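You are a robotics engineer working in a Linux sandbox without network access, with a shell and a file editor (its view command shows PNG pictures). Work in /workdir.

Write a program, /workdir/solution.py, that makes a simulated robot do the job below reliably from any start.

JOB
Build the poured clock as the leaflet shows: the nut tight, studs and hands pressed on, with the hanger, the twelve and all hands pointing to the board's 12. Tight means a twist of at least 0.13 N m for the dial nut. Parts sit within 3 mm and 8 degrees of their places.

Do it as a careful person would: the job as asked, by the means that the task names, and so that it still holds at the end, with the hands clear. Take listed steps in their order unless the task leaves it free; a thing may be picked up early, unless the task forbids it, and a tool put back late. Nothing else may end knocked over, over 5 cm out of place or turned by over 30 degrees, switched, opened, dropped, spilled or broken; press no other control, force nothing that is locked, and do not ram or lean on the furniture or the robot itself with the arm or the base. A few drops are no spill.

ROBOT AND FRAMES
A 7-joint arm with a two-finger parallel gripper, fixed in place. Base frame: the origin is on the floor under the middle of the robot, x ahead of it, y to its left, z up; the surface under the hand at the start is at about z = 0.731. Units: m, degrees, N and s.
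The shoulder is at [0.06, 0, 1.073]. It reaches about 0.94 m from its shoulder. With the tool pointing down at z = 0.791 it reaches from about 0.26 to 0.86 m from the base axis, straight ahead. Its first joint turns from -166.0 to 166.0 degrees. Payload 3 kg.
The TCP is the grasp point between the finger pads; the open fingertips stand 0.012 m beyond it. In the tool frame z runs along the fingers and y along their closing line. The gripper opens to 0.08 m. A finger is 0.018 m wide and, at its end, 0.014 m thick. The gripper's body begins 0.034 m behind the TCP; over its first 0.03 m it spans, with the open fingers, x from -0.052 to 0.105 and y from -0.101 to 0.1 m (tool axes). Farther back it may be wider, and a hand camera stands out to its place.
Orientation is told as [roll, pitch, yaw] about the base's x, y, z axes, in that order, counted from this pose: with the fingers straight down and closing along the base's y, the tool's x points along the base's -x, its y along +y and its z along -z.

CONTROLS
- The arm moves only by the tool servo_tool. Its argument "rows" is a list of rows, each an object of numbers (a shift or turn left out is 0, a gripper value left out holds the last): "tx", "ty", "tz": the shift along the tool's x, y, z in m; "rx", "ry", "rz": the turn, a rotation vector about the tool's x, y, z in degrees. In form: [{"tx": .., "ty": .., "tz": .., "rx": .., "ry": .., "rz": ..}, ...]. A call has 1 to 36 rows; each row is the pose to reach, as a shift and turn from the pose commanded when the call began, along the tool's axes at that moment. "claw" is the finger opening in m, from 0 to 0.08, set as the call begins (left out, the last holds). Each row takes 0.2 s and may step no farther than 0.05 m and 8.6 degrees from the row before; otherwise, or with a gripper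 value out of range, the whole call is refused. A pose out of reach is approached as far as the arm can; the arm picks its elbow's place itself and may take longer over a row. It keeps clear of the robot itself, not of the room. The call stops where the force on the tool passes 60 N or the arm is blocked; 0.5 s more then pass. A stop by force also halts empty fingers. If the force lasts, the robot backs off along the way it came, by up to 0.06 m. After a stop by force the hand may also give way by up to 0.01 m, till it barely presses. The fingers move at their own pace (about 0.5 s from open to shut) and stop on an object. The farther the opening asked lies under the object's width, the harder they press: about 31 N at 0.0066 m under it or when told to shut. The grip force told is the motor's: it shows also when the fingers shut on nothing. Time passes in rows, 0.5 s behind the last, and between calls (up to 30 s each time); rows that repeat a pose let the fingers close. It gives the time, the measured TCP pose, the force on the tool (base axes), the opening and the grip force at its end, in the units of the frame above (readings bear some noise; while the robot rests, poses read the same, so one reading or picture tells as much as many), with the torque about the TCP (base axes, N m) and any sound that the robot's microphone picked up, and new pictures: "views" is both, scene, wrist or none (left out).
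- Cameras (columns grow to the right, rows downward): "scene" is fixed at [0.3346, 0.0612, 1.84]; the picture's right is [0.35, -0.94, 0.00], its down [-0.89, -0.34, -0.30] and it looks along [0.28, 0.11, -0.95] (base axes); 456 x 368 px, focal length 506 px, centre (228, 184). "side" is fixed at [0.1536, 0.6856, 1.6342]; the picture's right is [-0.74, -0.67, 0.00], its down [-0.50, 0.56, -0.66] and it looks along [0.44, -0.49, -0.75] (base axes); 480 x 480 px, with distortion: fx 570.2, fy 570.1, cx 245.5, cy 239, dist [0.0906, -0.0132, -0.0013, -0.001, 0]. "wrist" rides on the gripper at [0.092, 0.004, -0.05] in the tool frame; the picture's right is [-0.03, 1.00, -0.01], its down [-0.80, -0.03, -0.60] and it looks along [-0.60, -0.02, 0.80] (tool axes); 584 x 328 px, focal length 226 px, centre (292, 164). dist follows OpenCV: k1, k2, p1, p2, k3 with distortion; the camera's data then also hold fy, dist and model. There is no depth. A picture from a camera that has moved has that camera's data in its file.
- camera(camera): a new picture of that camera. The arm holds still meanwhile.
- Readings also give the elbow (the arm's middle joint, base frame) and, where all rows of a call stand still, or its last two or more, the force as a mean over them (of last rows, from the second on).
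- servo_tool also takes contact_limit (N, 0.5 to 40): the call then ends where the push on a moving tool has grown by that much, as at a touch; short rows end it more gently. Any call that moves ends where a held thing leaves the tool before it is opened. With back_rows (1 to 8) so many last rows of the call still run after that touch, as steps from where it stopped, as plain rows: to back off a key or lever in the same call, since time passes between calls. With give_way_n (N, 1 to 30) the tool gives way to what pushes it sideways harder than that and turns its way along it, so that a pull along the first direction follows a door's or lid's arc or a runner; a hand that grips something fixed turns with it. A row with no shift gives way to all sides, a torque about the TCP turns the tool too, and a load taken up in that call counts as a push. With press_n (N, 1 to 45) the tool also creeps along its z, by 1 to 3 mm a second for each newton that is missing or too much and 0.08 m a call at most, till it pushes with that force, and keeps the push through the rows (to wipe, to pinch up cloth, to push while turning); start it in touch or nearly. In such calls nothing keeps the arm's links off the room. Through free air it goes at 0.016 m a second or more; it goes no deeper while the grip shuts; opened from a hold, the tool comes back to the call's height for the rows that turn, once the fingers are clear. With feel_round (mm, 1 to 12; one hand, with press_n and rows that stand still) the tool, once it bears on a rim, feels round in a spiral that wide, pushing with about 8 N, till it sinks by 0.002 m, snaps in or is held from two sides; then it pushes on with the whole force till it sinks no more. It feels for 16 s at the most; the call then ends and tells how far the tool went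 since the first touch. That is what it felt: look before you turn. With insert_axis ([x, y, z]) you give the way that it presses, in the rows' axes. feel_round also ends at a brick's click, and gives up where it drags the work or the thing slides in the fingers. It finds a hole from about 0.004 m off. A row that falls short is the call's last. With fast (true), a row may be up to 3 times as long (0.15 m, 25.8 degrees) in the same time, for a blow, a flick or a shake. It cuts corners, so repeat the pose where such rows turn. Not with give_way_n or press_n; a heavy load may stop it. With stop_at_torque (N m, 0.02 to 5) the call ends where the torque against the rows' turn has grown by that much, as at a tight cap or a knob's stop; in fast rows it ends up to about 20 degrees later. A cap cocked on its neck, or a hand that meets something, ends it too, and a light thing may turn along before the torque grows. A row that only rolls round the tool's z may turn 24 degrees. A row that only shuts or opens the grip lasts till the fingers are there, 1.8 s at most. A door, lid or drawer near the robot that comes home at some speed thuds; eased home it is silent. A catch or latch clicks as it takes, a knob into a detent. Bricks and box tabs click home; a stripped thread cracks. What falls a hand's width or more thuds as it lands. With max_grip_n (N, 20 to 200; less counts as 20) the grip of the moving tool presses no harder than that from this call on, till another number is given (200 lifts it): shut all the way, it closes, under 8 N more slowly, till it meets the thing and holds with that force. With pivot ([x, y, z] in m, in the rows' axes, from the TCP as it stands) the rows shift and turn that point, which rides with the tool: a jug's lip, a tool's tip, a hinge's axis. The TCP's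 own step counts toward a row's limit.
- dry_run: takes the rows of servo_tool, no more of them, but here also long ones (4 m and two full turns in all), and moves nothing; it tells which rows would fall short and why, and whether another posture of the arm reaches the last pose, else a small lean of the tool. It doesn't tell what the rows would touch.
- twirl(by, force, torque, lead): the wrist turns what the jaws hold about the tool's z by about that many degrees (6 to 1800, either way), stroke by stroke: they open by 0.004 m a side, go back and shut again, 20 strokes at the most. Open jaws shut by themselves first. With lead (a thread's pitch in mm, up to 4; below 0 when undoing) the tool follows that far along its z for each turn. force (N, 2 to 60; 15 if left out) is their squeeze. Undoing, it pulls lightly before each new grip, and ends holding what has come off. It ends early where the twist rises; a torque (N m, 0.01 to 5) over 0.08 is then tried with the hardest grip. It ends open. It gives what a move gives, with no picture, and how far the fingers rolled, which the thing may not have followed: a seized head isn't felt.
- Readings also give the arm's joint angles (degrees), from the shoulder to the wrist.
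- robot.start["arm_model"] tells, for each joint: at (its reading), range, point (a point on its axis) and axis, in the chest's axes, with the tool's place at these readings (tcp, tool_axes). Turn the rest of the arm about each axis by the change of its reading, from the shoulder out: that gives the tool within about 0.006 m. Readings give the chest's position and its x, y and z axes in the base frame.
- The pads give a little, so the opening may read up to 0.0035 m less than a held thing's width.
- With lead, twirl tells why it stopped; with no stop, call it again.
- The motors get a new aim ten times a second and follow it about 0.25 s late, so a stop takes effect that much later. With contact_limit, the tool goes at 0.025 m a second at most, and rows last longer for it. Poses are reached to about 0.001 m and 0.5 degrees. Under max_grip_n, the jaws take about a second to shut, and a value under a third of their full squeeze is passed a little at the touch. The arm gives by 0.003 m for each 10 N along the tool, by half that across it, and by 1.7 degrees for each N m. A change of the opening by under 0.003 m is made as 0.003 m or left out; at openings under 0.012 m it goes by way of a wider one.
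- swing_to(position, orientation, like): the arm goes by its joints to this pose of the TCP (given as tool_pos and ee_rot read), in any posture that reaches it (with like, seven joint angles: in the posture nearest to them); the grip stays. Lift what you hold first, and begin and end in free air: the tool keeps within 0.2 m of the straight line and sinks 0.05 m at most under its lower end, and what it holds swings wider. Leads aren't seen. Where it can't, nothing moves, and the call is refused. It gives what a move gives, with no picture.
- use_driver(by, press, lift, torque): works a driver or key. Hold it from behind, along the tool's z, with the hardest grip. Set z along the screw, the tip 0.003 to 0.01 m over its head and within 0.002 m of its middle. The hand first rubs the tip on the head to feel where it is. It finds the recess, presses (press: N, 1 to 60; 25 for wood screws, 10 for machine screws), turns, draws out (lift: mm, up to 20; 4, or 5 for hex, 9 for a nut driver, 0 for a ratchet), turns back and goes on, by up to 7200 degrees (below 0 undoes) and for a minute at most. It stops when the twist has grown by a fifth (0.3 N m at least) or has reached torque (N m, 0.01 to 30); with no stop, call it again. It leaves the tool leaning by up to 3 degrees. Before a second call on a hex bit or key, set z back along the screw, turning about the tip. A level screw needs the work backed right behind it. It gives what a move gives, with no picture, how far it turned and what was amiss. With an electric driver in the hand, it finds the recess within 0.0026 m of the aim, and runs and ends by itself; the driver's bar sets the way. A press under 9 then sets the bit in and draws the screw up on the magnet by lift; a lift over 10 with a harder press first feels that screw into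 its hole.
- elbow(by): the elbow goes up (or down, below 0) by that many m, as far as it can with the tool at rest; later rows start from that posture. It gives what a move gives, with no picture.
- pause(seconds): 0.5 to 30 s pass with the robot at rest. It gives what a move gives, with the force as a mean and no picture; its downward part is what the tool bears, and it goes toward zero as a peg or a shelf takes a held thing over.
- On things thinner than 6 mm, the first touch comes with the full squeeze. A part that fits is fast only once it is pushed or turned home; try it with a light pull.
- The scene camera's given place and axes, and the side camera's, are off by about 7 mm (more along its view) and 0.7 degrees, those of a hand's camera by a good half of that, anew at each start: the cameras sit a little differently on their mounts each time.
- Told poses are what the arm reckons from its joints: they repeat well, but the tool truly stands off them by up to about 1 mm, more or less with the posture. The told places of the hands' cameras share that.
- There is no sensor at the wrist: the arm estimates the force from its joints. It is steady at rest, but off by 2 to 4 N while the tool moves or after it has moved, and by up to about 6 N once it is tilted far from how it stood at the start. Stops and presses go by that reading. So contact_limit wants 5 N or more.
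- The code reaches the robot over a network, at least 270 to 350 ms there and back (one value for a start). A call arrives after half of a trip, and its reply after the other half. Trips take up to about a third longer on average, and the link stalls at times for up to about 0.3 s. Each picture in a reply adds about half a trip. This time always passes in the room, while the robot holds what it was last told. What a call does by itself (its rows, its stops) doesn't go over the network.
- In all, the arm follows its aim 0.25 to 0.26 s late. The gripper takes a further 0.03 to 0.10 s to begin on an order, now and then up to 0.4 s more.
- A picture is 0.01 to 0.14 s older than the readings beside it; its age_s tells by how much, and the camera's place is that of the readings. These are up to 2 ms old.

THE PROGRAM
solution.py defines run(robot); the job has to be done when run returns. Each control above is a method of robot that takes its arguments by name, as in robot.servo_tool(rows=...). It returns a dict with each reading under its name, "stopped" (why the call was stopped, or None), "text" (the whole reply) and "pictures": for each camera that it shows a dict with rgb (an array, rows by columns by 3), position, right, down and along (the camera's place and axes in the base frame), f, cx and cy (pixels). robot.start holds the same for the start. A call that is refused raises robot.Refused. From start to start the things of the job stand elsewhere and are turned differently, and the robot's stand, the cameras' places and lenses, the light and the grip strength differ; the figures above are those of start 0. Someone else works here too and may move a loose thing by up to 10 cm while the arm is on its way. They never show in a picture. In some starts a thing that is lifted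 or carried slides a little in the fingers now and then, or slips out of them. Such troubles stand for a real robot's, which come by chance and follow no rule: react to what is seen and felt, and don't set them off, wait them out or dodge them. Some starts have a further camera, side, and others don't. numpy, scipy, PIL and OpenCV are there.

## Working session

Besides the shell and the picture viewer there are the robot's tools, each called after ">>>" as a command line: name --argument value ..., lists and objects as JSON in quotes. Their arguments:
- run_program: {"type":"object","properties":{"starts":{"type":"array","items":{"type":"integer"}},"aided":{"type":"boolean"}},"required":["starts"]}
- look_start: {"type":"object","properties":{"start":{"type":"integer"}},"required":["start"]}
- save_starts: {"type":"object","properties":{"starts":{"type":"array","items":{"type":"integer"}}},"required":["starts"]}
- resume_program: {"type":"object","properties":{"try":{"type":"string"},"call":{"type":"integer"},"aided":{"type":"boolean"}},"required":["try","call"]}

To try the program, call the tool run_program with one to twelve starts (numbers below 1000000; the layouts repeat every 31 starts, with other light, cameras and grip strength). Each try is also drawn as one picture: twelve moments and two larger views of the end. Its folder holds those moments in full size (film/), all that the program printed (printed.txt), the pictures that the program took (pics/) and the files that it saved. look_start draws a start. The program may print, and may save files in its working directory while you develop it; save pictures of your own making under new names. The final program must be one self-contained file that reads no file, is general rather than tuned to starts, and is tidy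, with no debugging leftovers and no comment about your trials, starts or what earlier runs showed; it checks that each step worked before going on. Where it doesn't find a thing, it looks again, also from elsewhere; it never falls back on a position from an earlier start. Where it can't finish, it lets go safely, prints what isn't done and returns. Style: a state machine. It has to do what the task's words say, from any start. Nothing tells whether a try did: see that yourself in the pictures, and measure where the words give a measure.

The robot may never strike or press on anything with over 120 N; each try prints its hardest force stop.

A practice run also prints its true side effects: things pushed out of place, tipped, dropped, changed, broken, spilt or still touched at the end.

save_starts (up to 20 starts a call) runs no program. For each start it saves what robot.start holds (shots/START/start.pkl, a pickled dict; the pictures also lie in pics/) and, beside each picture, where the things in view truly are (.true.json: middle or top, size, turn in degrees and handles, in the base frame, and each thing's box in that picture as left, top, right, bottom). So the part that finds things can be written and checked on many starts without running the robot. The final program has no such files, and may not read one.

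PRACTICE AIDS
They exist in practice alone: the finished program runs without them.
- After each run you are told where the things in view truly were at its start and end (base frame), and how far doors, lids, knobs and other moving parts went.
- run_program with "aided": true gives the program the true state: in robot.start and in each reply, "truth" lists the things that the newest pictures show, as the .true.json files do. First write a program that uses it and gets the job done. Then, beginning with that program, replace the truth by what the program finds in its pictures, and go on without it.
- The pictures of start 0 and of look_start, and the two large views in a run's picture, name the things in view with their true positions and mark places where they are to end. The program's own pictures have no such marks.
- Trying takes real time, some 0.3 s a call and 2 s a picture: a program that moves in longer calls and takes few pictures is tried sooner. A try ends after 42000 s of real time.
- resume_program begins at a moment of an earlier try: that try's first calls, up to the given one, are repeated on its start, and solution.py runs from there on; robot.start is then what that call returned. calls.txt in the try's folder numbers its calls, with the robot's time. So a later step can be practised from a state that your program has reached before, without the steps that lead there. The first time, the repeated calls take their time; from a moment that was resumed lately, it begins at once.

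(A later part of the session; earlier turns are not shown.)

>>> run_program --starts '[107,87,88,89,90,91,92,94,96,97,98,99]' --aided true

```text
start 107: the program ran to its end; ended at 915 s after 524 calls; force stops 0; side effects: none; picture: runs/076_start107/film.png
truly, at the start (base frame, m): clock hanger middle [0.496, 0.672, 0.764], turned -37.0 degrees; rubber washer middle [0.43, 0.586, 0.762], turned -37.0 degrees; poured clock face middle [0.806, 0.362, 0.803], turned 148.0 degrees; brass washer middle [0.383, 0.622, 0.762], turned -57.0 degrees; dial nut middle [0.386, 0.527, 0.76], turned -45.0 degrees; hour stud middle [0.63, 0.289, 0.76], turned 34.0 degrees; hour stud middle [0.667, 0.261, 0.76], turned 130.0 degrees; hour stud middle [0.704, 0.233, 0.76], turned 180.0 degrees; hour stud middle [0.742, 0.204, 0.76], turned -110.0 degrees; hour hand middle [0.285, 0.59, 0.762], turned -24.0 degrees; minute hand middle [0.37, 0.704, 0.762], turned -37.0 degrees; second hand middle [0.274, 0.692, 0.764], turned -37.0 degrees
truly, at the end (base frame, m): poured clock face middle [0.57, 0.505, 0.818], turned -39.0 degrees; brass washer middle [0.57, 0.505, 0.822], turned -82.0 degrees; dial nut middle [0.57, 0.505, 0.826], turned 176.0 degrees; hour stud middle [0.614, 0.56, 0.824], turned 33.0 degrees; hour stud middle [0.625, 0.461, 0.824], turned 131.0 degrees; hour stud middle [0.525, 0.45, 0.824], turned -177.0 degrees; hour stud middle [0.515, 0.55, 0.824], turned -111.0 degrees; hour hand middle [0.578, 0.517, 0.834], turned -37.0 degrees; minute hand middle [0.587, 0.527, 0.841], turned -38.0 degrees; second hand middle [0.588, 0.529, 0.849], turned -37.0 degrees; clock movement middle [0.57, 0.505, 0.822], turned -37.0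 degrees; clock work board middle [0.557, 0.489, 0.772], turned -37.0 degrees; clock leaflet middle [0.734, 0.698, 0.862], turned -37.0 degrees
hanger: fitted
rubber washer: fitted
face: fitted
brass washer: fitted
dial nut: fitted
stud at 12: fitted
stud at 6, carry: a move was stopped in row 6: the held thing left the tool; the commanded pose is now the measured one
stud at 6: fitted
stud at 3: fitted
stud at 9: fitted
hour hand: fitted
minute hand: fitted
second hand: fitted
The clock is built.

start 87: the program ran to its end; ended at 869 s after 475 calls; force stops 0; side effects: none; picture: runs/076_start87/film.png
truly, at the start (base frame, m): clock hanger middle [0.755, -0.188, 0.768], turned -103.0 degrees; rubber washer middle [0.653, -0.164, 0.766], turned -103.0 degrees; poured clock face middle [0.612, -0.578, 0.805], turned -128.0 degrees; brass washer middle [0.666, -0.109, 0.766], turned -114.0 degrees; dial nut middle [0.582, -0.148, 0.764], turned -79.0 degrees; hour stud middle [0.471, -0.458, 0.764], turned 162.0 degrees; hour stud middle [0.461, -0.503, 0.764], turned -37.0 degrees; hour stud middle [0.45, -0.547, 0.764], turned 55.0 degrees; hour stud middle [0.44, -0.591, 0.764], turned -170.0 degrees; hour hand middle [0.598, -0.033, 0.766], turned 58.0 degrees; minute hand middle [0.734, -0.065, 0.766], turned -103.0 degrees; second hand middle [0.685, 0.016, 0.767], turned -103.0 degrees; clock movement middle [0.637, -0.319, 0.823], turned -103.0 degrees; clock work board middle [0.618, -0.315, 0.775], turned -103.0 degrees
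truly, at the end (base frame, m): clock hanger middle [0.655, -0.323, 0.806], turned -101.0 degrees; rubber washer middle [0.636, -0.318, 0.816], turned -113.0 degrees; poured clock face middle [0.636, -0.318, 0.82], turned -101.0 degrees; brass washer middle [0.636, -0.319, 0.823], turned -124.0 degrees; dial nut middle [0.637, -0.319, 0.827], turned 84.0 degrees; hour stud middle [0.703, -0.331, 0.825], turned 162.0 degrees; hour stud middle [0.623, -0.385, 0.825], turned -37.0 degrees; hour stud middle [0.569, -0.305, 0.825], turned 54.0 degrees; hour stud middle [0.649, -0.251, 0.825], turned -171.0 degrees; hour hand middle [0.65, -0.322, 0.835], turned -103.0 degrees; minute hand middle [0.663, -0.325, 0.842], turned -103.0 degrees; second hand middle [0.665, -0.325, 0.85], turned -103.0 degrees; clock movement middle [0.637, -0.319, 0.824], turned -103.0 degrees; clock work board middle [0.618, -0.315, 0.775], turned -103.0 degrees; clock leaflet middle [0.871, -0.374, 0.867], turned -103.0 degrees
hanger: fitted
rubber washer: fitted
face: fitted
brass washer: fitted
dial nut: fitted
stud at 12: fitted
stud at 6: fitted
stud at 3: fitted
stud at 9: fitted
hour hand: fitted
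minute hand: fitted
second hand: fitted
The clock is built.

start 88: the program ran to its end; ended at 890 s after 505 calls; force stops 0; side effects: none; picture: runs/076_start88/film.png
truly, at the start (base frame, m): clock hanger middle [0.624, 0.547, 0.77], turned 32.0 degrees; rubber washer middle [0.559, 0.479, 0.768], turned -47.0 degrees; poured clock face middle [0.881, 0.203, 0.808], turned 112.0 degrees; brass washer middle [0.518, 0.523, 0.768], turned 143.0 degrees; dial nut middle [0.505, 0.429, 0.766], turned -44.0 degrees; hour stud middle [0.702, 0.161, 0.766], turned -117.0 degrees; hour stud middle [0.733, 0.128, 0.766], turned 119.0 degrees; hour stud middle [0.764, 0.094, 0.766], turned -126.0 degrees; hour stud middle [0.795, 0.061, 0.766], turned -136.0 degrees; hour hand middle [0.418, 0.51, 0.768], turned -49.0 degrees; minute hand middle [0.52, 0.602, 0.768], turned -47.0 degrees; second hand middle [0.426, 0.607, 0.769], turned -47.0 degrees
truly, at the end (base frame, m): clock hanger middle [0.695, 0.392, 0.809], turned -48.0 degrees; rubber washer middle [0.681, 0.38, 0.818], turned -64.0 degrees; poured clock face middle [0.681, 0.38, 0.822], turned -48.0 degrees; brass washer middle [0.681, 0.38, 0.826], turned 138.0 degrees; dial nut middle [0.681, 0.38, 0.83], turned 137.0 degrees; hour stud middle [0.733, 0.426, 0.828], turned -120.0 degrees; hour stud middle [0.728, 0.328, 0.828], turned 118.0 degrees; hour stud middle [0.63, 0.333, 0.828], turned -127.0 degrees; hour stud middle [0.635, 0.431, 0.828], turned -136.0 degrees; hour hand middle [0.691, 0.389, 0.838], turned -46.0 degrees; minute hand middle [0.701, 0.398, 0.844], turned -48.0 degrees; second hand middle [0.703, 0.4, 0.853], turned -47.0 degrees; clock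 movement middle [0.681, 0.38, 0.826], turned -47.0 degrees; clock work board middle [0.666, 0.367, 0.777], turned -47.0 degrees; clock leaflet middle [0.858, 0.545, 0.868], turned -47.0 degrees
hanger: fitted
rubber washer: fitted
face: fitted
brass washer: fitted
dial nut: fitted
stud at 12: fitted
stud at 6: fitted
stud at 3: fitted
stud at 9: fitted
hour hand: fitted
minute hand: fitted
second hand: fitted
The clock is built.

start 89: the program ran to its end; ended at 912 s after 502 calls; force stops 0; side effects: none; picture: runs/076_start89/film.png
truly, at the start (base frame, m): clock hanger middle [0.732, 0.384, 0.754], turned -54.0 degrees; rubber washer middle [0.648, 0.324, 0.752], turned -54.0 degrees; poured clock face middle [0.928, 0.02, 0.791], turned 110.0 degrees; brass washer middle [0.616, 0.369, 0.752], turned -42.0 degrees; dial nut middle [0.591, 0.282, 0.75], turned 104.0 degrees; hour stud middle [0.747, -0.002, 0.75], turned 172.0 degrees; hour stud middle [0.773, -0.039, 0.75], turned -167.0 degrees; hour stud middle [0.799, -0.075, 0.75], turned 50.0 degrees; hour stud middle [0.825, -0.111, 0.75], turned -111.0 degrees; hour hand middle [0.514, 0.366, 0.752], turned 144.0 degrees; minute hand middle [0.627, 0.449, 0.752], turned -70.0 degrees; second hand middle [0.535, 0.465, 0.754], turned -54.0 degrees; clock movement middle [0.752, 0.211, 0.809], turned -54.0 degrees
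truly, at the end (base frame, m): clock hanger middle [0.768, 0.221, 0.792], turned -56.0 degrees; rubber washer middle [0.753, 0.21, 0.801], turned -73.0 degrees; poured clock face middle [0.753, 0.211, 0.805], turned -55.0 degrees; brass washer middle [0.752, 0.211, 0.809], turned -48.0 degrees; dial nut middle [0.753, 0.211, 0.813], turned 99.0 degrees; hour stud middle [0.808, 0.249, 0.811], turned 173.0 degrees; hour stud middle [0.792, 0.155, 0.811], turned -167.0 degrees; hour stud middle [0.698, 0.172, 0.811], turned 50.0 degrees; hour stud middle [0.715, 0.266, 0.811], turned -111.0 degrees; hour hand middle [0.764, 0.219, 0.821], turned -55.0 degrees; minute hand middle [0.775, 0.226, 0.827], turned -55.0 degrees; second hand middle [0.776, 0.228, 0.835], turned -54.0 degrees; clock movement middle [0.753, 0.211, 0.809], turned -54.0 degrees; clock work board middle [0.737, 0.2, 0.762], turned -54.0 degrees; clock leaflet middle [0.948, 0.351, 0.853], turned -54.0 degrees
hanger: fitted
rubber washer: fitted
face: fitted
brass washer: fitted
dial nut: fitted
stud at 12: fitted
stud at 6: fitted
stud at 3: fitted
stud at 9: fitted
hour hand: fitted
minute hand: fitted
second hand: fitted
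The clock is built.

start 90: the program ran to its end; ended at 991 s after 557 calls; force stops 0; side effects: none; picture: runs/076_start90/film.png
truly, at the start (base frame, m): clock hanger middle [0.673, 0.465, 0.77], turned -47.0 degrees; rubber washer middle [0.597, 0.393, 0.768], turned -47.0 degrees; poured clock face middle [0.911, 0.125, 0.807], turned 112.0 degrees; brass washer middle [0.557, 0.435, 0.768], turned 146.0 degrees; dial nut middle [0.544, 0.345, 0.766], turned -44.0 degrees; hour stud middle [0.739, 0.079, 0.766], turned -65.0 degrees; hour stud middle [0.77, 0.045, 0.766], turned -113.0 degrees; hour stud middle [0.801, 0.012, 0.766], turned -106.0 degrees; hour stud middle [0.832, -0.021, 0.766], turned -69.0 degrees; hour hand middle [0.46, 0.424, 0.768], turned -14.0 degrees; minute hand middle [0.559, 0.516, 0.768], turned -47.0 degrees; second hand middle [0.465, 0.52, 0.769], turned -47.0 degrees
truly, at the end (base frame, m): clock hanger middle [0.729, 0.307, 0.808], turned -45.0 degrees; rubber washer middle [0.717, 0.294, 0.817], turned -60.0 degrees; poured clock face middle [0.716, 0.294, 0.822], turned -46.0 degrees; brass washer middle [0.717, 0.293, 0.825], turned 138.0 degrees; dial nut middle [0.716, 0.294, 0.829], turned 26.0 degrees; hour stud middle [0.766, 0.341, 0.827], turned -59.0 degrees; hour stud middle [0.764, 0.245, 0.827], turned -108.0 degrees; hour stud middle [0.667, 0.247, 0.827], turned -104.0 degrees; hour stud middle [0.669, 0.343, 0.827], turned -63.0 degrees; hour hand middle [0.728, 0.3, 0.837], turned -61.0 degrees; minute hand middle [0.736, 0.312, 0.844], turned -48.0 degrees; second hand middle [0.738, 0.313, 0.852], turned -48.0 degrees; clock movement middle [0.716, 0.294, 0.826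], turned -47.0 degrees; clock work board middle [0.702, 0.281, 0.777], turned -47.0 degrees; clock leaflet middle [0.892, 0.458, 0.869], turned -47.0 degrees
hanger: fitted
rubber washer: fitted
face: fitted
brass washer: fitted
dial nut: fitted
stud at 12: fitted
stud at 6: fitted
stud at 3: fitted
stud at 9: fitted
hour hand: fitted
minute hand: fitted
second hand: fitted
Not done: hour hand (15 degrees off the 12)

start 91: the program ran to its end; ended at 924 s after 502 calls; force stops 0; side effects: none; picture: runs/076_start91/film.png
truly, at the start (base frame, m): clock hanger middle [0.716, 0.399, 0.758], turned -54.0 degrees; rubber washer middle [0.63, 0.337, 0.756], turned -54.0 degrees; poured clock face middle [0.909, 0.022, 0.796], turned 121.0 degrees; brass washer middle [0.596, 0.385, 0.756], turned 112.0 degrees; dial nut middle [0.57, 0.295, 0.755], turned 122.0 degrees; hour stud middle [0.731, 0.003, 0.754], turned -87.0 degrees; hour stud middle [0.758, -0.035, 0.754], turned 10.0 degrees; hour stud middle [0.784, -0.072, 0.754], turned 0.0 degrees; hour stud middle [0.811, -0.109, 0.754], turned 24.0 degrees; hour hand middle [0.498, 0.381, 0.756], turned 102.0 degrees; minute hand middle [0.608, 0.465, 0.756], turned -54.0 degrees; second hand middle [0.514, 0.482, 0.758], turned -54.0 degrees; clock movement middle [0.736, 0.222, 0.814], turned -54.0 degrees
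truly, at the end (base frame, m): clock hanger middle [0.753, 0.232, 0.797], turned -56.0 degrees; rubber washer middle [0.737, 0.222, 0.807], turned -45.0 degrees; poured clock face middle [0.738, 0.222, 0.811], turned -55.0 degrees; brass washer middle [0.737, 0.221, 0.814], turned 107.0 degrees; dial nut middle [0.737, 0.222, 0.818], turned 40.0 degrees; hour stud middle [0.794, 0.261, 0.816], turned -91.0 degrees; hour stud middle [0.777, 0.165, 0.816], turned 10.0 degrees; hour stud middle [0.681, 0.182, 0.816], turned -1.0 degrees; hour stud middle [0.698, 0.278, 0.816], turned 24.0 degrees; hour hand middle [0.748, 0.23, 0.826], turned -54.0 degrees; minute hand middle [0.759, 0.238, 0.833], turned -55.0 degrees; second hand middle [0.761, 0.239, 0.841], turned -54.0 degrees; clock movement middle [0.737, 0.222, 0.815], turned -54.0 degrees; clock work board middle [0.721, 0.21, 0.766], turned -54.0 degrees; clock leaflet middle [0.951, 0.358, 0.857], turned -54.0 degrees
hanger: fitted
rubber washer: fitted
face: fitted
brass washer: fitted
dial nut: fitted
stud at 12: fitted
stud at 6: fitted
stud at 3: fitted
stud at 9: fitted
hour hand: fitted
minute hand: fitted
second hand: fitted
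The clock is built.

start 92: the program ran to its end; ended at 1026 s after 570 calls; force stops 0; side effects: none; picture: runs/076_start92/film.png
truly, at the start (base frame, m): clock hanger middle [0.652, 0.47, 0.76], turned -39.0 degrees; rubber washer middle [0.575, 0.398, 0.759], turned -47.0 degrees; poured clock face middle [0.896, 0.127, 0.798], turned -45.0 degrees; brass washer middle [0.534, 0.44, 0.758], turned 120.0 degrees; dial nut middle [0.521, 0.348, 0.757], turned 118.0 degrees; hour stud middle [0.719, 0.08, 0.756], turned 65.0 degrees; hour stud middle [0.75, 0.046, 0.756], turned -6.0 degrees; hour stud middle [0.781, 0.013, 0.756], turned -97.0 degrees; hour stud middle [0.812, -0.021, 0.756], turned 125.0 degrees; hour hand middle [0.43, 0.427, 0.758], turned 130.0 degrees; minute hand middle [0.533, 0.521, 0.758], turned 146.0 degrees; second hand middle [0.452, 0.525, 0.76], turned -49.0 degrees
truly, at the end (base frame, m): clock hanger middle [0.709, 0.31, 0.799], turned -45.0 degrees; rubber washer middle [0.695, 0.297, 0.809], turned -68.0 degrees; poured clock face middle [0.695, 0.297, 0.813], turned -46.0 degrees; brass washer middle [0.696, 0.298, 0.816], turned 70.0 degrees; dial nut middle [0.696, 0.297, 0.82], turned -51.0 degrees; hour stud middle [0.745, 0.345, 0.818], turned 66.0 degrees; hour stud middle [0.743, 0.247, 0.818], turned -10.0 degrees; hour stud middle [0.645, 0.25, 0.818], turned -100.0 degrees; hour stud middle [0.648, 0.347, 0.818], turned 125.0 degrees; hour hand middle [0.706, 0.307, 0.828], turned -48.0 degrees; minute hand middle [0.716, 0.316, 0.835], turned -47.0 degrees; second hand middle [0.717, 0.317, 0.844], turned -47.0 degrees; clock movement middle [0.696, 0.297, 0.817], turned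 -47.0 degrees; clock work board middle [0.681, 0.284, 0.768], turned -47.0 degrees; clock leaflet middle [0.891, 0.461, 0.859], turned -47.0 degrees
hanger: fitted
rubber washer: fitted
face: fitted
brass washer: fitted
dial nut: fitted
stud at 12: fitted
stud at 6: fitted
stud at 3: fitted
stud at 9: fitted
hour hand: fitted
minute hand: fitted
second hand: fitted
The clock is built.

start 94: the program ran to its end; ended at 842 s after 469 calls; force stops 0; side effects: none; picture: runs/076_start94/film.png
truly, at the start (base frame, m): clock hanger middle [0.76, -0.047, 0.759], turned -60.0 degrees; rubber washer middle [0.655, -0.045, 0.757], turned -91.0 degrees; poured clock face middle [0.697, -0.453, 0.796], turned 92.0 degrees; brass washer middle [0.656, 0.012, 0.757], turned -89.0 degrees; dial nut middle [0.583, -0.044, 0.755], turned 104.0 degrees; hour stud middle [0.539, -0.37, 0.755], turned -24.0 degrees; hour stud middle [0.538, -0.415, 0.755], turned -160.0 degrees; hour stud middle [0.538, -0.46, 0.755], turned 129.0 degrees; hour stud middle [0.537, -0.505, 0.755], turned 180.0 degrees; hour hand middle [0.573, 0.075, 0.757], turned 107.0 degrees; minute hand middle [0.712, 0.069, 0.757], turned -91.0 degrees; second hand middle [0.648, 0.137, 0.758], turned -91.0 degrees; clock movement middle [0.671, -0.199, 0.814], turned -91.0 degrees; clock work board middle [0.652, -0.199, 0.767], turned -91.0 degrees
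truly, at the end (base frame, m): clock hanger middle [0.688, -0.201, 0.797], turned -92.0 degrees; rubber washer middle [0.67, -0.2, 0.807], turned -107.0 degrees; poured clock face middle [0.67, -0.2, 0.811], turned -91.0 degrees; brass washer middle [0.67, -0.2, 0.814], turned -94.0 degrees; dial nut middle [0.67, -0.2, 0.818], turned -46.0 degrees; hour stud middle [0.738, -0.201, 0.816], turned -23.0 degrees; hour stud middle [0.669, -0.268, 0.816], turned -160.0 degrees; hour stud middle [0.602, -0.2, 0.816], turned 129.0 degrees; hour stud middle [0.671, -0.132, 0.816], turned -180.0 degrees; hour hand middle [0.683, -0.2, 0.826], turned -91.0 degrees; minute hand middle [0.697, -0.2, 0.833], turned -91.0 degrees; second hand middle [0.698, -0.2, 0.841], turned -90.0 degrees; clock movement middle [0.67, -0.2, 0.815], turned -91.0 degrees; clock work board middle [0.65, -0.2, 0.767], turned -91.0 degrees; clock leaflet middle [0.914, -0.188, 0.858], turned -91.0 degrees
hanger: fitted
rubber washer: fitted
face: fitted
brass washer: fitted
dial nut: fitted
stud at 12: fitted
stud at 6: fitted
stud at 3: fitted
stud at 9: fitted
hour hand: fitted
minute hand: fitted
second hand: fitted
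The clock is built.

start 96: the program ran to its end; ended at 841 s after 480 calls; force stops 0; side effects: none; picture: runs/076_start96/film.png
truly, at the start (base frame, m): clock hanger middle [0.788, 0.085, 0.757], turned -79.0 degrees; rubber washer middle [0.685, 0.065, 0.756], turned -79.0 degrees; poured clock face middle [0.815, -0.333, 0.795], turned 96.0 degrees; brass washer middle [0.676, 0.121, 0.755], turned -107.0 degrees; dial nut middle [0.615, 0.052, 0.754], turned -90.0 degrees; hour stud middle [0.64, -0.276, 0.753], turned -173.0 degrees; hour stud middle [0.648, -0.32, 0.753], turned 51.0 degrees; hour stud middle [0.657, -0.364, 0.753], turned -103.0 degrees; hour stud middle [0.666, -0.408, 0.753], turned -113.0 degrees; hour hand middle [0.578, 0.162, 0.755], turned 122.0 degrees; minute hand middle [0.718, 0.188, 0.755], turned -79.0 degrees; second hand middle [0.641, 0.241, 0.757], turned -79.0 degrees; clock movement middle [0.734, -0.082, 0.813], turned -79.0 degrees; clock work board middle [0.715, -0.086, 0.765], turned -79.0 degrees
truly, at the end (base frame, m): clock hanger middle [0.751, -0.078, 0.796], turned -79.0 degrees; rubber washer middle [0.733, -0.082, 0.805], turned -96.0 degrees; poured clock face middle [0.733, -0.082, 0.809], turned -79.0 degrees; brass washer middle [0.733, -0.082, 0.812], turned -113.0 degrees; dial nut middle [0.733, -0.082, 0.816], turned -144.0 degrees; hour stud middle [0.8, -0.069, 0.814], turned -172.0 degrees; hour stud middle [0.746, -0.149, 0.814], turned 51.0 degrees; hour stud middle [0.666, -0.095, 0.814], turned -104.0 degrees; hour stud middle [0.72, -0.015, 0.814], turned -113.0 degrees; hour hand middle [0.746, -0.079, 0.824], turned -79.0 degrees; minute hand middle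 [0.76, -0.077, 0.831], turned -79.0 degrees; second hand middle [0.761, -0.076, 0.839], turned -79.0 degrees; clock movement middle [0.733, -0.082, 0.813], turned -79.0 degrees; clock work board middle [0.715, -0.086, 0.765], turned -79.0 degrees; clock leaflet middle [0.97, -0.036, 0.856], turned -79.0 degrees
hanger: fitted
rubber washer: fitted
face: fitted
brass washer: fitted
dial nut: fitted
stud at 12: fitted
stud at 6: fitted
stud at 3: fitted
stud at 9: fitted
hour hand: fitted
minute hand: fitted
second hand: fitted
The clock is built.

start 97: the program ran to its end; ended at 880 s after 485 calls; force stops 0; side effects: none; picture: runs/076_start97/film.png
truly, at the start (base frame, m): clock hanger middle [0.77, 0.266, 0.764], turned -59.0 degrees; rubber washer middle [0.679, 0.211, 0.762], turned -59.0 degrees; poured clock face middle [0.934, -0.127, 0.802], turned -94.0 degrees; brass washer middle [0.65, 0.261, 0.762], turned 119.0 degrees; dial nut middle [0.616, 0.172, 0.76], turned 134.0 degrees; hour stud middle [0.755, -0.131, 0.76], turned -140.0 degrees; hour stud middle [0.779, -0.17, 0.76], turned 14.0 degrees; hour stud middle [0.803, -0.209, 0.76], turned -75.0 degrees; hour stud middle [0.827, -0.248, 0.76], turned -150.0 degrees; hour hand middle [0.549, 0.27, 0.762], turned -55.0 degrees; minute hand middle [0.666, 0.34, 0.762], turned -59.0 degrees; second hand middle [0.574, 0.364, 0.764], turned -59.0 degrees
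truly, at the end (base frame, m): clock hanger middle [0.793, 0.096, 0.803], turned -61.0 degrees; rubber washer middle [0.777, 0.087, 0.812], turned -48.0 degrees; poured clock face middle [0.777, 0.087, 0.817], turned -59.0 degrees; brass washer middle [0.776, 0.087, 0.82], turned 110.0 degrees; dial nut middle [0.777, 0.087, 0.824], turned 134.0 degrees; hour stud middle [0.836, 0.122, 0.822], turned -140.0 degrees; hour stud middle [0.812, 0.027, 0.822], turned 15.0 degrees; hour stud middle [0.717, 0.051, 0.822], turned -74.0 degrees; hour stud middle [0.741, 0.146, 0.822], turned 89.0 degrees; hour hand middle [0.788, 0.094, 0.832], turned -60.0 degrees; minute hand middle [0.8, 0.101, 0.839], turned -59.0 degrees; second hand middle [0.802, 0.102, 0.847], turned -59.0 degrees; clock movement middle [0.777, 0.087, 0.821], turned -59.0 degrees; clock work board middle [0.76, 0.077, 0.772], turned -59.0 degrees; clock leaflet middle [1.001, 0.208, 0.863], turned -59.0 degrees
hanger: fitted
rubber washer: fitted
face: fitted
brass washer: fitted
dial nut: fitted
stud at 12: fitted
stud at 6: fitted
stud at 3: fitted
stud at 9: fitted
hour hand: fitted
minute hand: fitted
second hand: fitted
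The clock is built.

start 98: the program ran to its end; ended at 867 s after 480 calls; force stops 0; side effects: none; picture: runs/076_start98/film.png
truly, at the start (base frame, m): clock hanger middle [0.787, 0.11, 0.76], turned -79.0 degrees; rubber washer middle [0.68, 0.089, 0.758], turned -79.0 degrees; poured clock face middle [0.817, -0.32, 0.799], turned -71.0 degrees; brass washer middle [0.668, 0.148, 0.758], turned 96.0 degrees; dial nut middle [0.607, 0.073, 0.756], turned -68.0 degrees; hour stud middle [0.633, -0.266, 0.756], turned -115.0 degrees; hour stud middle [0.642, -0.312, 0.756], turned -69.0 degrees; hour stud middle [0.651, -0.358, 0.756], turned 145.0 degrees; hour stud middle [0.66, -0.404, 0.756], turned -127.0 degrees; hour hand middle [0.57, 0.185, 0.758], turned 88.0 degrees; minute hand middle [0.714, 0.217, 0.758], turned -79.0 degrees; second hand middle [0.634, 0.273, 0.76], turned -79.0 degrees
truly, at the end (base frame, m): clock hanger middle [0.75, -0.06, 0.8], turned -75.0 degrees; rubber washer middle [0.731, -0.065, 0.81], turned -70.0 degrees; poured clock face middle [0.731, -0.065, 0.814], turned -81.0 degrees; brass washer middle [0.731, -0.064, 0.818], turned 86.0 degrees; dial nut middle [0.731, -0.064, 0.822], turned -68.0 degrees; hour stud middle [0.801, -0.054, 0.82], turned -109.0 degrees; hour stud middle [0.742, -0.135, 0.82], turned -66.0 degrees; hour stud middle [0.661, -0.076, 0.82], turned 149.0 degrees; hour stud middle [0.72, 0.005, 0.82], turned -130.0 degrees; hour hand middle [0.745, -0.062, 0.83], turned -78.0 degrees; minute hand middle [0.759, -0.059, 0.837], turned -79.0 degrees; second hand middle [0.761, -0.059, 0.845], turned -79.0 degrees; clock movement middle [0.731, -0.064, 0.818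], turned -79.0 degrees; clock work board middle [0.711, -0.068, 0.768], turned -79.0 degrees; clock leaflet middle [0.982, -0.029, 0.858], turned -79.0 degrees
hanger: fitted
rubber washer: fitted
face: fitted
brass washer: fitted
dial nut: fitted
stud at 12: fitted
stud at 6: fitted
stud at 3: fitted
stud at 9: fitted
hour hand: fitted
minute hand: fitted
second hand: fitted
The clock is built.

start 99: the program ran to its end; ended at 773 s after 401 calls; force stops 0; side effects: none; picture: runs/076_start99/film.png
truly, at the start (base frame, m): clock hanger middle [0.712, 0.541, 0.761], turned -50.0 degrees; rubber washer middle [0.63, 0.474, 0.759], turned -50.0 degrees; poured clock face middle [0.929, 0.178, 0.799], turned -61.0 degrees; brass washer middle [0.592, 0.517, 0.759], turned -54.0 degrees; dial nut middle [0.573, 0.428, 0.757], turned -55.0 degrees; hour stud middle [0.754, 0.148, 0.757], turned 65.0 degrees; hour stud middle [0.783, 0.112, 0.757], turned -122.0 degrees; hour stud middle [0.812, 0.077, 0.757], turned -118.0 degrees; hour stud middle [0.841, 0.042, 0.757], turned -9.0 degrees; hour hand middle [0.491, 0.508, 0.759], turned 115.0 degrees; minute hand middle [0.599, 0.599, 0.759], turned -37.0 degrees; second hand middle [0.496, 0.615, 0.761], turned -32.0 degrees
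truly, at the end (base frame, m): poured clock face middle [0.745, 0.366, 0.819], turned -53.0 degrees; dial nut middle [0.744, 0.366, 0.827], turned -121.0 degrees; hour stud middle [0.799, 0.407, 0.832], turned -159.0 degrees; hour stud middle [0.783, 0.112, 0.757], turned -122.0 degrees; hour stud middle [0.69, 0.324, 0.818], turned -130.0 degrees; hour stud middle [0.841, 0.042, 0.757], turned -9.0 degrees; hour hand middle [0.492, 0.508, 0.759], turned 115.0 degrees; minute hand middle [0.6, 0.6, 0.759], turned -37.0 degrees; second hand middle [0.497, 0.616, 0.761], turned -32.0 degrees; clock movement middle [0.744, 0.366, 0.823], turned -51.0 degrees; clock work board middle [0.729, 0.353, 0.769], turned -51.0 degrees; clock leaflet middle [0.933, 0.522, 0.86], turned -51.0 degrees
hanger: fitted
rubber washer: fitted
face: fitted
brass washer: fitted
dial nut: fitted
stud at 12: fitted
stud at 6, check: the clock does not look as it should
stud at 6, check: the clock does not look as it should
stud at 6, check: the clock does not look as it should
stud at 6, check: the clock does not look as it should
stud at 6, check: the clock does not look as it should
stud at 6, check: the clock does not look as it should
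stud at 6, check: the clock does not look as it should
stud at 6, check: the clock does not look as it should
stud at 6, check: the clock does not look as it should
stud at 6, check: the clock does not look as it should
Not done: stud at 6, stud at 3, stud at 9, hour hand, minute hand, second hand
```

```bash
cd /workdir; grep -n "^== .*hour hand" runs/076_start90/log.txt; awk '/^== .*hour hand : grip/{p=1} /^== .*hour hand : next/{p=0} p' runs/076_start90/log.txt | cut -c1-200 | sed 's/  */ /g'
```

```text
1023:== 462 hour hand : find
1027:== 464 hour hand : grip
1041:== 473 hour hand : carry
1055:== 479 hour hand : lower
1071:== 483 hour hand : press hand
1091:== 490 hour hand : let go
1094:== 492 hour hand : check
1101:== 496 hour hand : next step
== 464 hour hand : grip
 grasp 0 1.5 0 0 33 0
 #465 858s servo {'rows': 5} [-114.1 271.4 54.3] [ 0. -0.2 32.9] F [0.6, 0.2, -1.5] o 60.1 0.1 
 #466 camera {'camera': 'wrist'} 
 before grip 0.85 [-0.3 0.2 0.5]
 #467 860s servo {'rows': 1, 'claw': 0.0274} [-114. 271.5 54.3] [ 0.1 -0.2 32.7] F [0.1, 0.7, -1.2] o 27.0 0.1 
 #468 861s servo {'rows': 2} [-113.7 271.7 42.3] [ 0.1 -0.2 32.7] F [0.0, -0.3, 0.2] o 27.0 0.1 
 #469 862s servo {'rows': 1} [-113.8 271.6 40.2] [ 0.1 -0.2 32.6] F [-0.3, 0.0, 0.0] o 27.0 0.1 
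 #470 863s servo {'rows': 1} [-113.2 272.2 38. ] [ 0.1 -0.2 32.6] F [-1.5, -0.5, -1.6] o 27.0 0.0 
 #471 864s servo {'rows': 4, 'contact_limit': 6} [-113.7 272.1 28.7] [ 0.1 -0.2 32.7] F [-0.9, -0.3, -1.9] o 27.0 0.1 
 #472 866s servo {'rows': 1, 'claw': 0.0146} [-113.7 272.1 28.9] [ 0.1 -0.2 32.6] F [-0.9, -0.2, -1.9] o 13.9 42.5 stopped in row 1: the held thing left the tool; the commanded pose is now the mea
 T hour hand [-102.5 280.3 18.5] yaw 32 tilt 0 z [15.4 21.6]
 #473 867s servo {'rows': 1, 'claw': 0.0} [-113.7 272.1 28.9] [ 0.1 -0.2 32.6] F [-1.0, -0.2, -1.9] o 13.9 42.8 
 hold [-0.2 -0.5 13.8] -0.97 42.8
== 473 hour hand : carry
 #474 868s servo {'rows': 3} [-113.7 272.1 55.1] [ 0.1 -0.1 32.7] F [-1.0, -1.0, -1.6] o 13.9 43.1 
 T hour hand [-101.8 279.6 44.4] yaw 32 tilt 0 z [41.3 47.5]
 #475 871s servo {'rows': 12} [ 0.9 -0.6 134.5] [ 0. -0.3 0.1] F [-0.8, 0.6, -1.0] o 13.9 43.0 
 T hour hand [ 14.4 -4.2 124.1] yaw -14 tilt 0 z [121. 127.2]
 #476 camera {'camera': 'wrist'} 
 in hand 0.43 0.55 -1.92
 in hand again 0.61 [0.6 0.1 0.1] [-0.1 1.7 10. ]
 #477 873s servo {'rows': 1} [ 0.5 -0.4 128.3] [ 0. -0.2 0.1] F [-0.2, -0.3, -1.5] o 13.9 43.6 
 T hour hand [ 13.7 -3.5 117.9] yaw -14 tilt 0 z [114.8 121. ]
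 #478 874s servo {'rows': 1} [ 0.5 -0.4 126.1] [ 0. -0.3 0.1] F [-0.5, -0.9, -0.8] o 13.9 43.7 
 T hour hand [ 13.7 -3.5 115.9] yaw -14 tilt 0 z [112.7 119. ]
 #479 875s servo {'rows': 1} [ 0.8 -0.4 123.9] [ 0. -0.3 0.1] F [-0.9, -0.5, -1.2] o 13.9 43.8 
 T hour hand [ 13.7 -3.5 113.8] yaw -14 tilt 0 z [110.7 116.9]
== 479 hour hand : lower
 #480 878s servo {'rows': 8, 'contact_limit': 6} [ 1.1 -0.2 105.2] [ 0.1 -0.2 -0.3] F [-0.7, -0.5, -0.1] o 13.9 43.5 stopped in row 8: the force on the tool changed by as much as was asked; the com
 T hour hand [14.4 -2.7 94.1] yaw -15 tilt 0 z [91. 97.2]
 lowered [0.3 0.5 4.8] 4.78 [-0.7 -0.5 -0.1] 
 #481 879s servo {'rows': 2, 'contact_limit': 6} [ 1.1 -0.2 105.1] [ 0. -0.2 -0.3] F [-0.6, 0.2, -0.5] o 13.9 43.3 stopped in row 2: the force on the tool changed by as much as was asked; the comm
 lowered [0.3 0.5 4.7] 4.68 [-0.6 0.2 -0.5] 
 #482 885s servo {'rows': 2, 'press_n': 7, 'feel_round': 1.5} [ -0.7 0.1 102.1] [-0.2 -0.9 -0.2] F [0.8, -0.2, -1.4] o 13.9 43.5 stopped in row 2: it sank and bears again, or is held from two sides
 T rubber washer [ 0.4 0.5 69.3] yaw -14 tilt 0 z [68.2 71.3]
 T poured clock face [ 0.4 0.5 74.4] yaw 1 tilt 0 z [71.3 76.5]
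 T brass washer [-0.3 -0.3 77.5] yaw -175 tilt 0 z [76.5 78.6]
 T hour stud [ 0.7 -70.6 79.6] yaw -61 tilt 0 z [72.4 87.9]
 T hour hand [12.9 -2.8 91. ] yaw -14 tilt 0 z [87.9 94.1]
 T clock work board [-20.1 -0.3 27.8] yaw 0 tilt 0 z [-14.6 71.3]
 felt [-1.2 -0.5 1.8] stopped in row 2: it sank and bears again, or is held from two sides; the commanded pose is now the measured one
 #483 886s servo {'rows': 1, 'contact_limit': 6} [ -0.6 0.2 102. ] [-0.1 -0.9 -0.2] F [-0.9, -1.0, 1.6] o 13.9 43.7 
 lowered [-1.2 -0.3 1.7] 1.68 [-0.9 -1. 1.6] 
== 483 hour hand : press hand
 #484 camera {'camera': 'wrist'} 
 askew in hand 0.6 -14.29
 p 0.0 [0. 0. 0.]
 #485 888s servo {'rows': 2} [ -0.4 -0.1 101.9] [-0.2 -1.1 -0.2] F [0.0, -0.6, 4.7] o 13.9 43.0 
 T hour hand [13.7 -3.5 91. ] yaw -14 tilt 0 z [87.9 94.1]
 p -0.1 [0.9 0.4 3.1]
 #486 889s servo {'rows': 2} [ -0.2 -0.1 101.9] [-0.1 -1. -0.2] F [-3.2, -1.7, 6.8] o 13.9 43.7 
 p -0.1 [-2.3 -0.7 5.2]
 #487 890s servo {'rows': 2} [ -0.2 -0.1 101.9] [-0.2 -1.1 -0.2] F [-1.8, -1.1, 8.0] o 13.9 43.3 
 p -0.1 [-0.9 -0.1 6.4]
 #488 892s servo {'rows': 2} [ -0.2 -0.1 101.8] [-0.2 -1.2 -0.2] F [-3.4, -1.7, 11.6] o 13.9 43.9 
 T clock work board [-19.4 0.5 27.8] yaw 0 tilt 0 z [-14.6 71.3]
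 p -0.2 [-2.5 -0.7 10. ]
 #489 893s servo {'rows': 2} [ -0.4 -0. 100.6] [-0.1 -1.1 -0.2] F [-3.8, -1.3, 12.5] o 13.9 43.7 {'heard': 'snap'}
 T hour hand [13.7 -3.5 90. ] yaw -14 tilt 0 z [86.9 93.1]
 p -1.3 [-2.9 -0.3 10.9]
 #490 894s servo {'rows': 2} [ -0.4 0.1 100.6] [-0.1 -0.8 -0.2] F [-1.1, -0.7, -0.9] o 13.9 43.4 
 T hour stud [-71.4 -0.6 79.6] yaw -57 tilt 0 z [72.4 87.9]
 T hour hand [12.9 -2.8 90. ] yaw -14 tilt 0 z [86.9 93.1]
== 490 hour hand : let go
 #491 895s servo {'rows': 1, 'claw': 0.0234} [ -0.4 0.1 100.5] [-0.1 -0.8 -0.2] F [-1.0, -0.9, -1.9] o 23.9 0.0 
 #492 897s servo {'rows': 4} [ 0.1 0.5 146.9] [-0.1 -0.8 -0.2] F [0.0, 0.0, -1.5] o 23.9 0.1 
== 492 hour hand : check
 #493 898s servo {'rows': 1, 'claw': 0.06} [ 15.3 -0.3 153.7] [ 0.2 0.1 -0.2] F [-1.0, -0.3, -1.9] o 60.1 0.1 
 #494 camera {'camera': 'wrist'} 
 #495 903s servo {'rows': 17, 'claw': 0.06} [ 0.8 15.2 154. ] [ 0.2 0.1 89.9] F [0.8, -0.5, -1.6] o 60.1 0.1 
 #496 camera {'camera': 'wrist'} 
 sight 0.76 [-0.9 0.4] 0.93 0.85 [-1.1 0.2]
 check 0.95 0.77 [ 0.1 -0. 1.4] -14.92
```

```bash
cd /workdir; awk '/^== .*stud at 6 : carry/{p=1} /^== .*stud at 6 : recover/{p=0} p' runs/076_start99/log.txt | cut -c1-200 | sed 's/  */ /g' | head -90
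```

```text
== 278 stud at 6 : carry
 #279 549s servo {'rows': 3} [-134.9 -273.1 52.3] [-0.1 0. 0. ] F [-0.2, 0.0, -1.1] o 9.7 63.5 
 T hour stud [-135.9 -272.8 40.8] yaw -71 tilt 0 z [32.5 48. ]
 #280 553s servo {'rows': 12} [-69.8 0.1 113.6] [-0.1 0. 0. ] F [-0.3, -0.7, -0.6] o 9.9 64.7 
 T hour stud [-70.6 0.1 100.4] yaw -75 tilt 0 z [ 92.2 107.6]
 #281 camera {'camera': 'wrist'} 
 in hand 0.53 3.01 -0.0
 in hand again 0.53 [ 3. 0. -0.] [0. 0. 0.]
 #282 554s servo {'rows': 1} [-69.5 -0.1 107.7] [-0.1 -0.1 -0.1] F [-0.4, -0.6, 1.3] o 9.9 64.8 
 T hour stud [-70.6 0.1 94.3] yaw -75 tilt 0 z [ 86. 101.5]
 #283 555s servo {'rows': 1} [-70.3 0. 105.2] [-0.1 -0.1 -0.1] F [-0.5, -0.2, 0.7] o 9.9 64.8 
 T hour stud [-70.6 0.1 91.2] yaw -75 tilt 0 z [84. 99.4]
 #284 556s servo {'rows': 1} [-70.3 -1.1 102.8] [-0.1 0. -0.1] F [0.4, -1.0, 1.1] o 9.9 64.4 
 T hour stud [-71.2 -0.7 89.1] yaw -75 tilt 0 z [80.9 96.3]
== 284 stud at 6 : lower
 #285 558s servo {'rows': 5, 'contact_limit': 6} [-70.4 -1.1 94.9] [-0.1 0. -0.1] F [0.4, -0.2, 2.0] o 9.9 65.2 stopped in row 5: the force on the tool changed by as much as was asked; the comman
 T clock hanger [18.6 -0.1 60.3] yaw 0 tilt 0 z [52.1 68.5]
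 T rubber washer [-0.4 -0.5 69.6] yaw -16 tilt 0 z [68.5 70.6]
 T poured clock face [-0.4 -0.5 73.7] yaw 0 tilt 0 z [70.6 76.8]
 T brass washer [-0.4 -0.5 77.8] yaw -33 tilt 0 z [76.8 78.8]
 T dial nut [ 0.3 0.3 81.9] yaw -72 tilt 0 z [78.8 85. ]
 T hour stud [-71.2 -0.7 80.9] yaw -75 tilt 0 z [73.7 89.1]
 T clock movement [ 0.3 0.3 78.8] yaw 0 tilt 0 z [ 51.1 105.6]
 lowered [ 0.1 -0.5 3.8] 3.85 [ 0.4 -0.2 2. ] 
 #286 576s servo {'rows': 2, 'press_n': 7, 'feel_round': 3} [-71.5 -0.6 92.6] [-0.5 -0.1 -0.2] F [0.3, -9.4, 9.8] o 9.9 64.9 {'the tool went since the first touch': [-0.0017, -0.0009, -0.0018]}
 T clock hanger [19.4 -0.8 69.6] yaw -1 tilt 7 z [57.2 80.9]
 T rubber washer [-1. -1.3 76.8] yaw -17 tilt 7 z [73.7 78.8]
 T poured clock face [-1. -1.3 80.9] yaw 0 tilt 7 z [67.5 94.3]
 T brass washer [-1.8 -0.6 84. ] yaw -33 tilt 7 z [81.9 87.1]
 T dial nut [-2.6 0. 88.1] yaw -72 tilt 7 z [84. 93.2]
 T hour stud [69. -0.4 95.3] yaw -107 tilt 7 z [ 86. 103.5]
 T hour stud [-72. 0. 78.8] yaw -76 tilt 3 z [70.6 87.1]
 T hour hand [-106.6 278.1 18.1] yaw 165 tilt 0 z [15. 21.2]
 T minute hand [ 39.4 280.3 18.1] yaw 13 tilt 0 z [15. 21.2]
 T second hand [-31.9 360.5 20.2] yaw 18 tilt 0 z [15. 24.3]
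 T clock movement [-1.8 -0.6 85. ] yaw -2 tilt 7 z [ 55.2 114.8]
 T clock work board [-20.1 -0.2 28.4] yaw -1 tilt 0 z [-14.8 70.6]
 T clock leaflet [252.4 0.2 122. ] yaw -1 tilt 0 z [-14.8 257.8]
 felt [-1. -0.8 1.6] 
 #287 577s servo {'rows': 1, 'contact_limit': 6} [-71.1 -0.2 92.7] [-0.5 -0.3 -0.2] F [-0.6, -8.7, 12.8] o 9.9 64.9 
 T rubber washer [-0.4 -0.5 76.8] yaw -17 tilt 7 z [73.7 78.8]
 T poured clock face [-1. -1.3 80.9] yaw -1 tilt 7 z [67.5 94.3]
 T dial nut [-1.8 -0.6 88.1] yaw -72 tilt 7 z [84. 93.2]
 lowered [-1. -0.3 1.7] 1.75 [-0.6 -8.7 12.8] 
== 287 stud at 6 : press stud
 #288 579s servo {'rows': 1, 'claw': 0.02} [-71.6 -0.4 93.2] [-0.5 -0.3 -0.2] F [-1.0, -0.1, -0.4] o 19.9 0.1 
 T clock hanger [19.4 -0.8 67.5] yaw -1 tilt 6 z [56.2 79.9]
 T rubber washer [-0.4 -0.5 75.7] yaw -17 tilt 6 z [72.7 77.8]
 T poured clock face [-0.4 -0.5 79.9] yaw -1 tilt 6 z [67.5 92.2]
 T brass washer [-1.8 -0.6 84. ] yaw -33 tilt 6 z [80.9 86. ]
 T dial nut [-1.8 -0.6 87.1] yaw -72 tilt 6 z [83. 92.2]
 T hour stud [69. -0.4 92.2] yaw -107 tilt 6 z [ 84. 101.5]
 T clock movement [-1.2 0.2 84. ] yaw -1 tilt 6 z [ 54.1 113.8]
 #289 580s servo {'rows': 2} [-71.3 4.8 105.8] [ 0. -0.2 -0.2] F [0.0, -0.5, -2.0] o 19.9 0.0 
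 T brass washer [-1.8 -0.6 83. ] yaw -33 tilt 6 z [80.9 86. ]
 #290 582s servo {'rows': 1, 'claw': 0.08} [-71.3 4.8 106.1] [ 0. -0.2 -0.2] F [0.0, -0.5, -1.9] o 80.0 0.0 
 #291 587s servo {'rows': 21} [-30.6 23.7 104. ] [ 5.3 -0.4 115.4] F [-0.5, -1.0, -0.3] o 80.0 0.1 
 T brass washer [-1.8 -0.6 84. ] yaw -33 tilt 6 z [80.9 86. ]
 #292 588s servo {'rows': 1} [-29.5 24.1 101.8] [ 4.7 -0.2 115.6] F [-2.9, -1.6, 5.6] o 79.8 0.0 
 T clock hanger [19.4 -0.8 69.6] yaw -1 tilt 6 z [57.2 80.9]
 T rubber washer [-0.4 -0.5 76.8] yaw -17 tilt 6 z [74.7 79.9]
 T poured clock face [ 0.3 0.3 81.9] yaw -1 tilt 6 z [66.5 96.3]
 T brass washer [-1.2 0.2 85. ] yaw -33 tilt 6 z [83. 87.1]
 T dial nut [-0.5 1. 89.1] yaw -72 tilt 6 z [85. 93.2]
 T hour stud [69.7 0.4 93.2] yaw -107 tilt 6 z [ 85. 101.5]
 T hour stud [-71.4 0.8 83. ] yaw -77 tilt 6 z [73.7 91.2]
 T clock movement [-0.5 1. 86. ] yaw -2 tilt 6 z [ 55.2 115.9]
 #293 589s servo {'rows': 1} [-28.7 23.2 101.4] [ 4.3 -0.4 115.6] F [-6.7, 0.6, 8.5] o 79.8 0.1 
 T clock hanger [20.2 -1.4 68.5] yaw -2 tilt 5 z [57.2 79.9]
 T rubber washer [-0.4 -0.5 76.8] yaw -18 tilt 5 z [74.7 78.8]
 T poured clock face [ 0.3 0.3 80.9] yaw -2 tilt 5 z [67.5 95.3]
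 T brass washer [-0.4 -0.5 85. ] yaw -34 tilt 5 z [83. 87.1]
 T dial nut [-0.5 1. 89.1] yaw -72 tilt 5 z [84. 93.2]
 T hour stud [70.6 -1.7 93.2] yaw -108 tilt 5 z [ 85. 101.5]
 T hour stud [-70.7 1.6 81.9] yaw -78 tilt 5 z [73.7 90.2]
 T clock movement [ 0.3 0.3 85. ] yaw -2 tilt 5 z [ 55.2 114.8]
 #294 590s servo {'rows': 1} [-28.5 22.8 101.3] [ 3.9 -0.5 116. ] F [-6.1, 6.0, 10.4] o 80.0 0.2 
 T poured clock face [ 0.4 -1.1 80.9] yaw -2 tilt 5 z [67.5 94.3]
 T brass washer [-0.4 -0.5 84. ] yaw -34 tilt 5 z [83. 86.]
 T dial nut [-1.2 0.2 88.1] yaw -72 tilt 5 z [84. 93.2]
 T hour stud [-71.4 0.8 80.9] yaw -78 tilt 5 z [72.7 90.2]
 p 0.0 [0. 0. 0.]
 #295 591s servo {'rows': 2} [-28.5 22.2 100.2] [ 3.5 -0.4 116.2] F [-8.5, 4.0, 15.2] o 80.0 0.1 
 T rubber washer [ 0.4 -1.1 75.7] yaw -18 tilt 5 z [73.7 78.8]
 p -1.0 [-2.4 -2. 4.8]
 #296 592s servo {'rows': 2} [-28.6 22. 99.6] [ 2.8 -0.1 116.1] F [-6.2, 3.7, 17.2] o 80.0 0.0 
 T clock hanger [20.2 -1.4 68.5] yaw -3 tilt 5 z [56.2 79.9]
 T poured clock face [ 0.4 -1.1 79.9] yaw -2 tilt 5 z [67.5 93.2]
 T dial nut [-0.4 -0.5 88.1] yaw -72 tilt 5 z [84. 92.2]
 p -1.6 [-0.1 -2.3 6.8]
```

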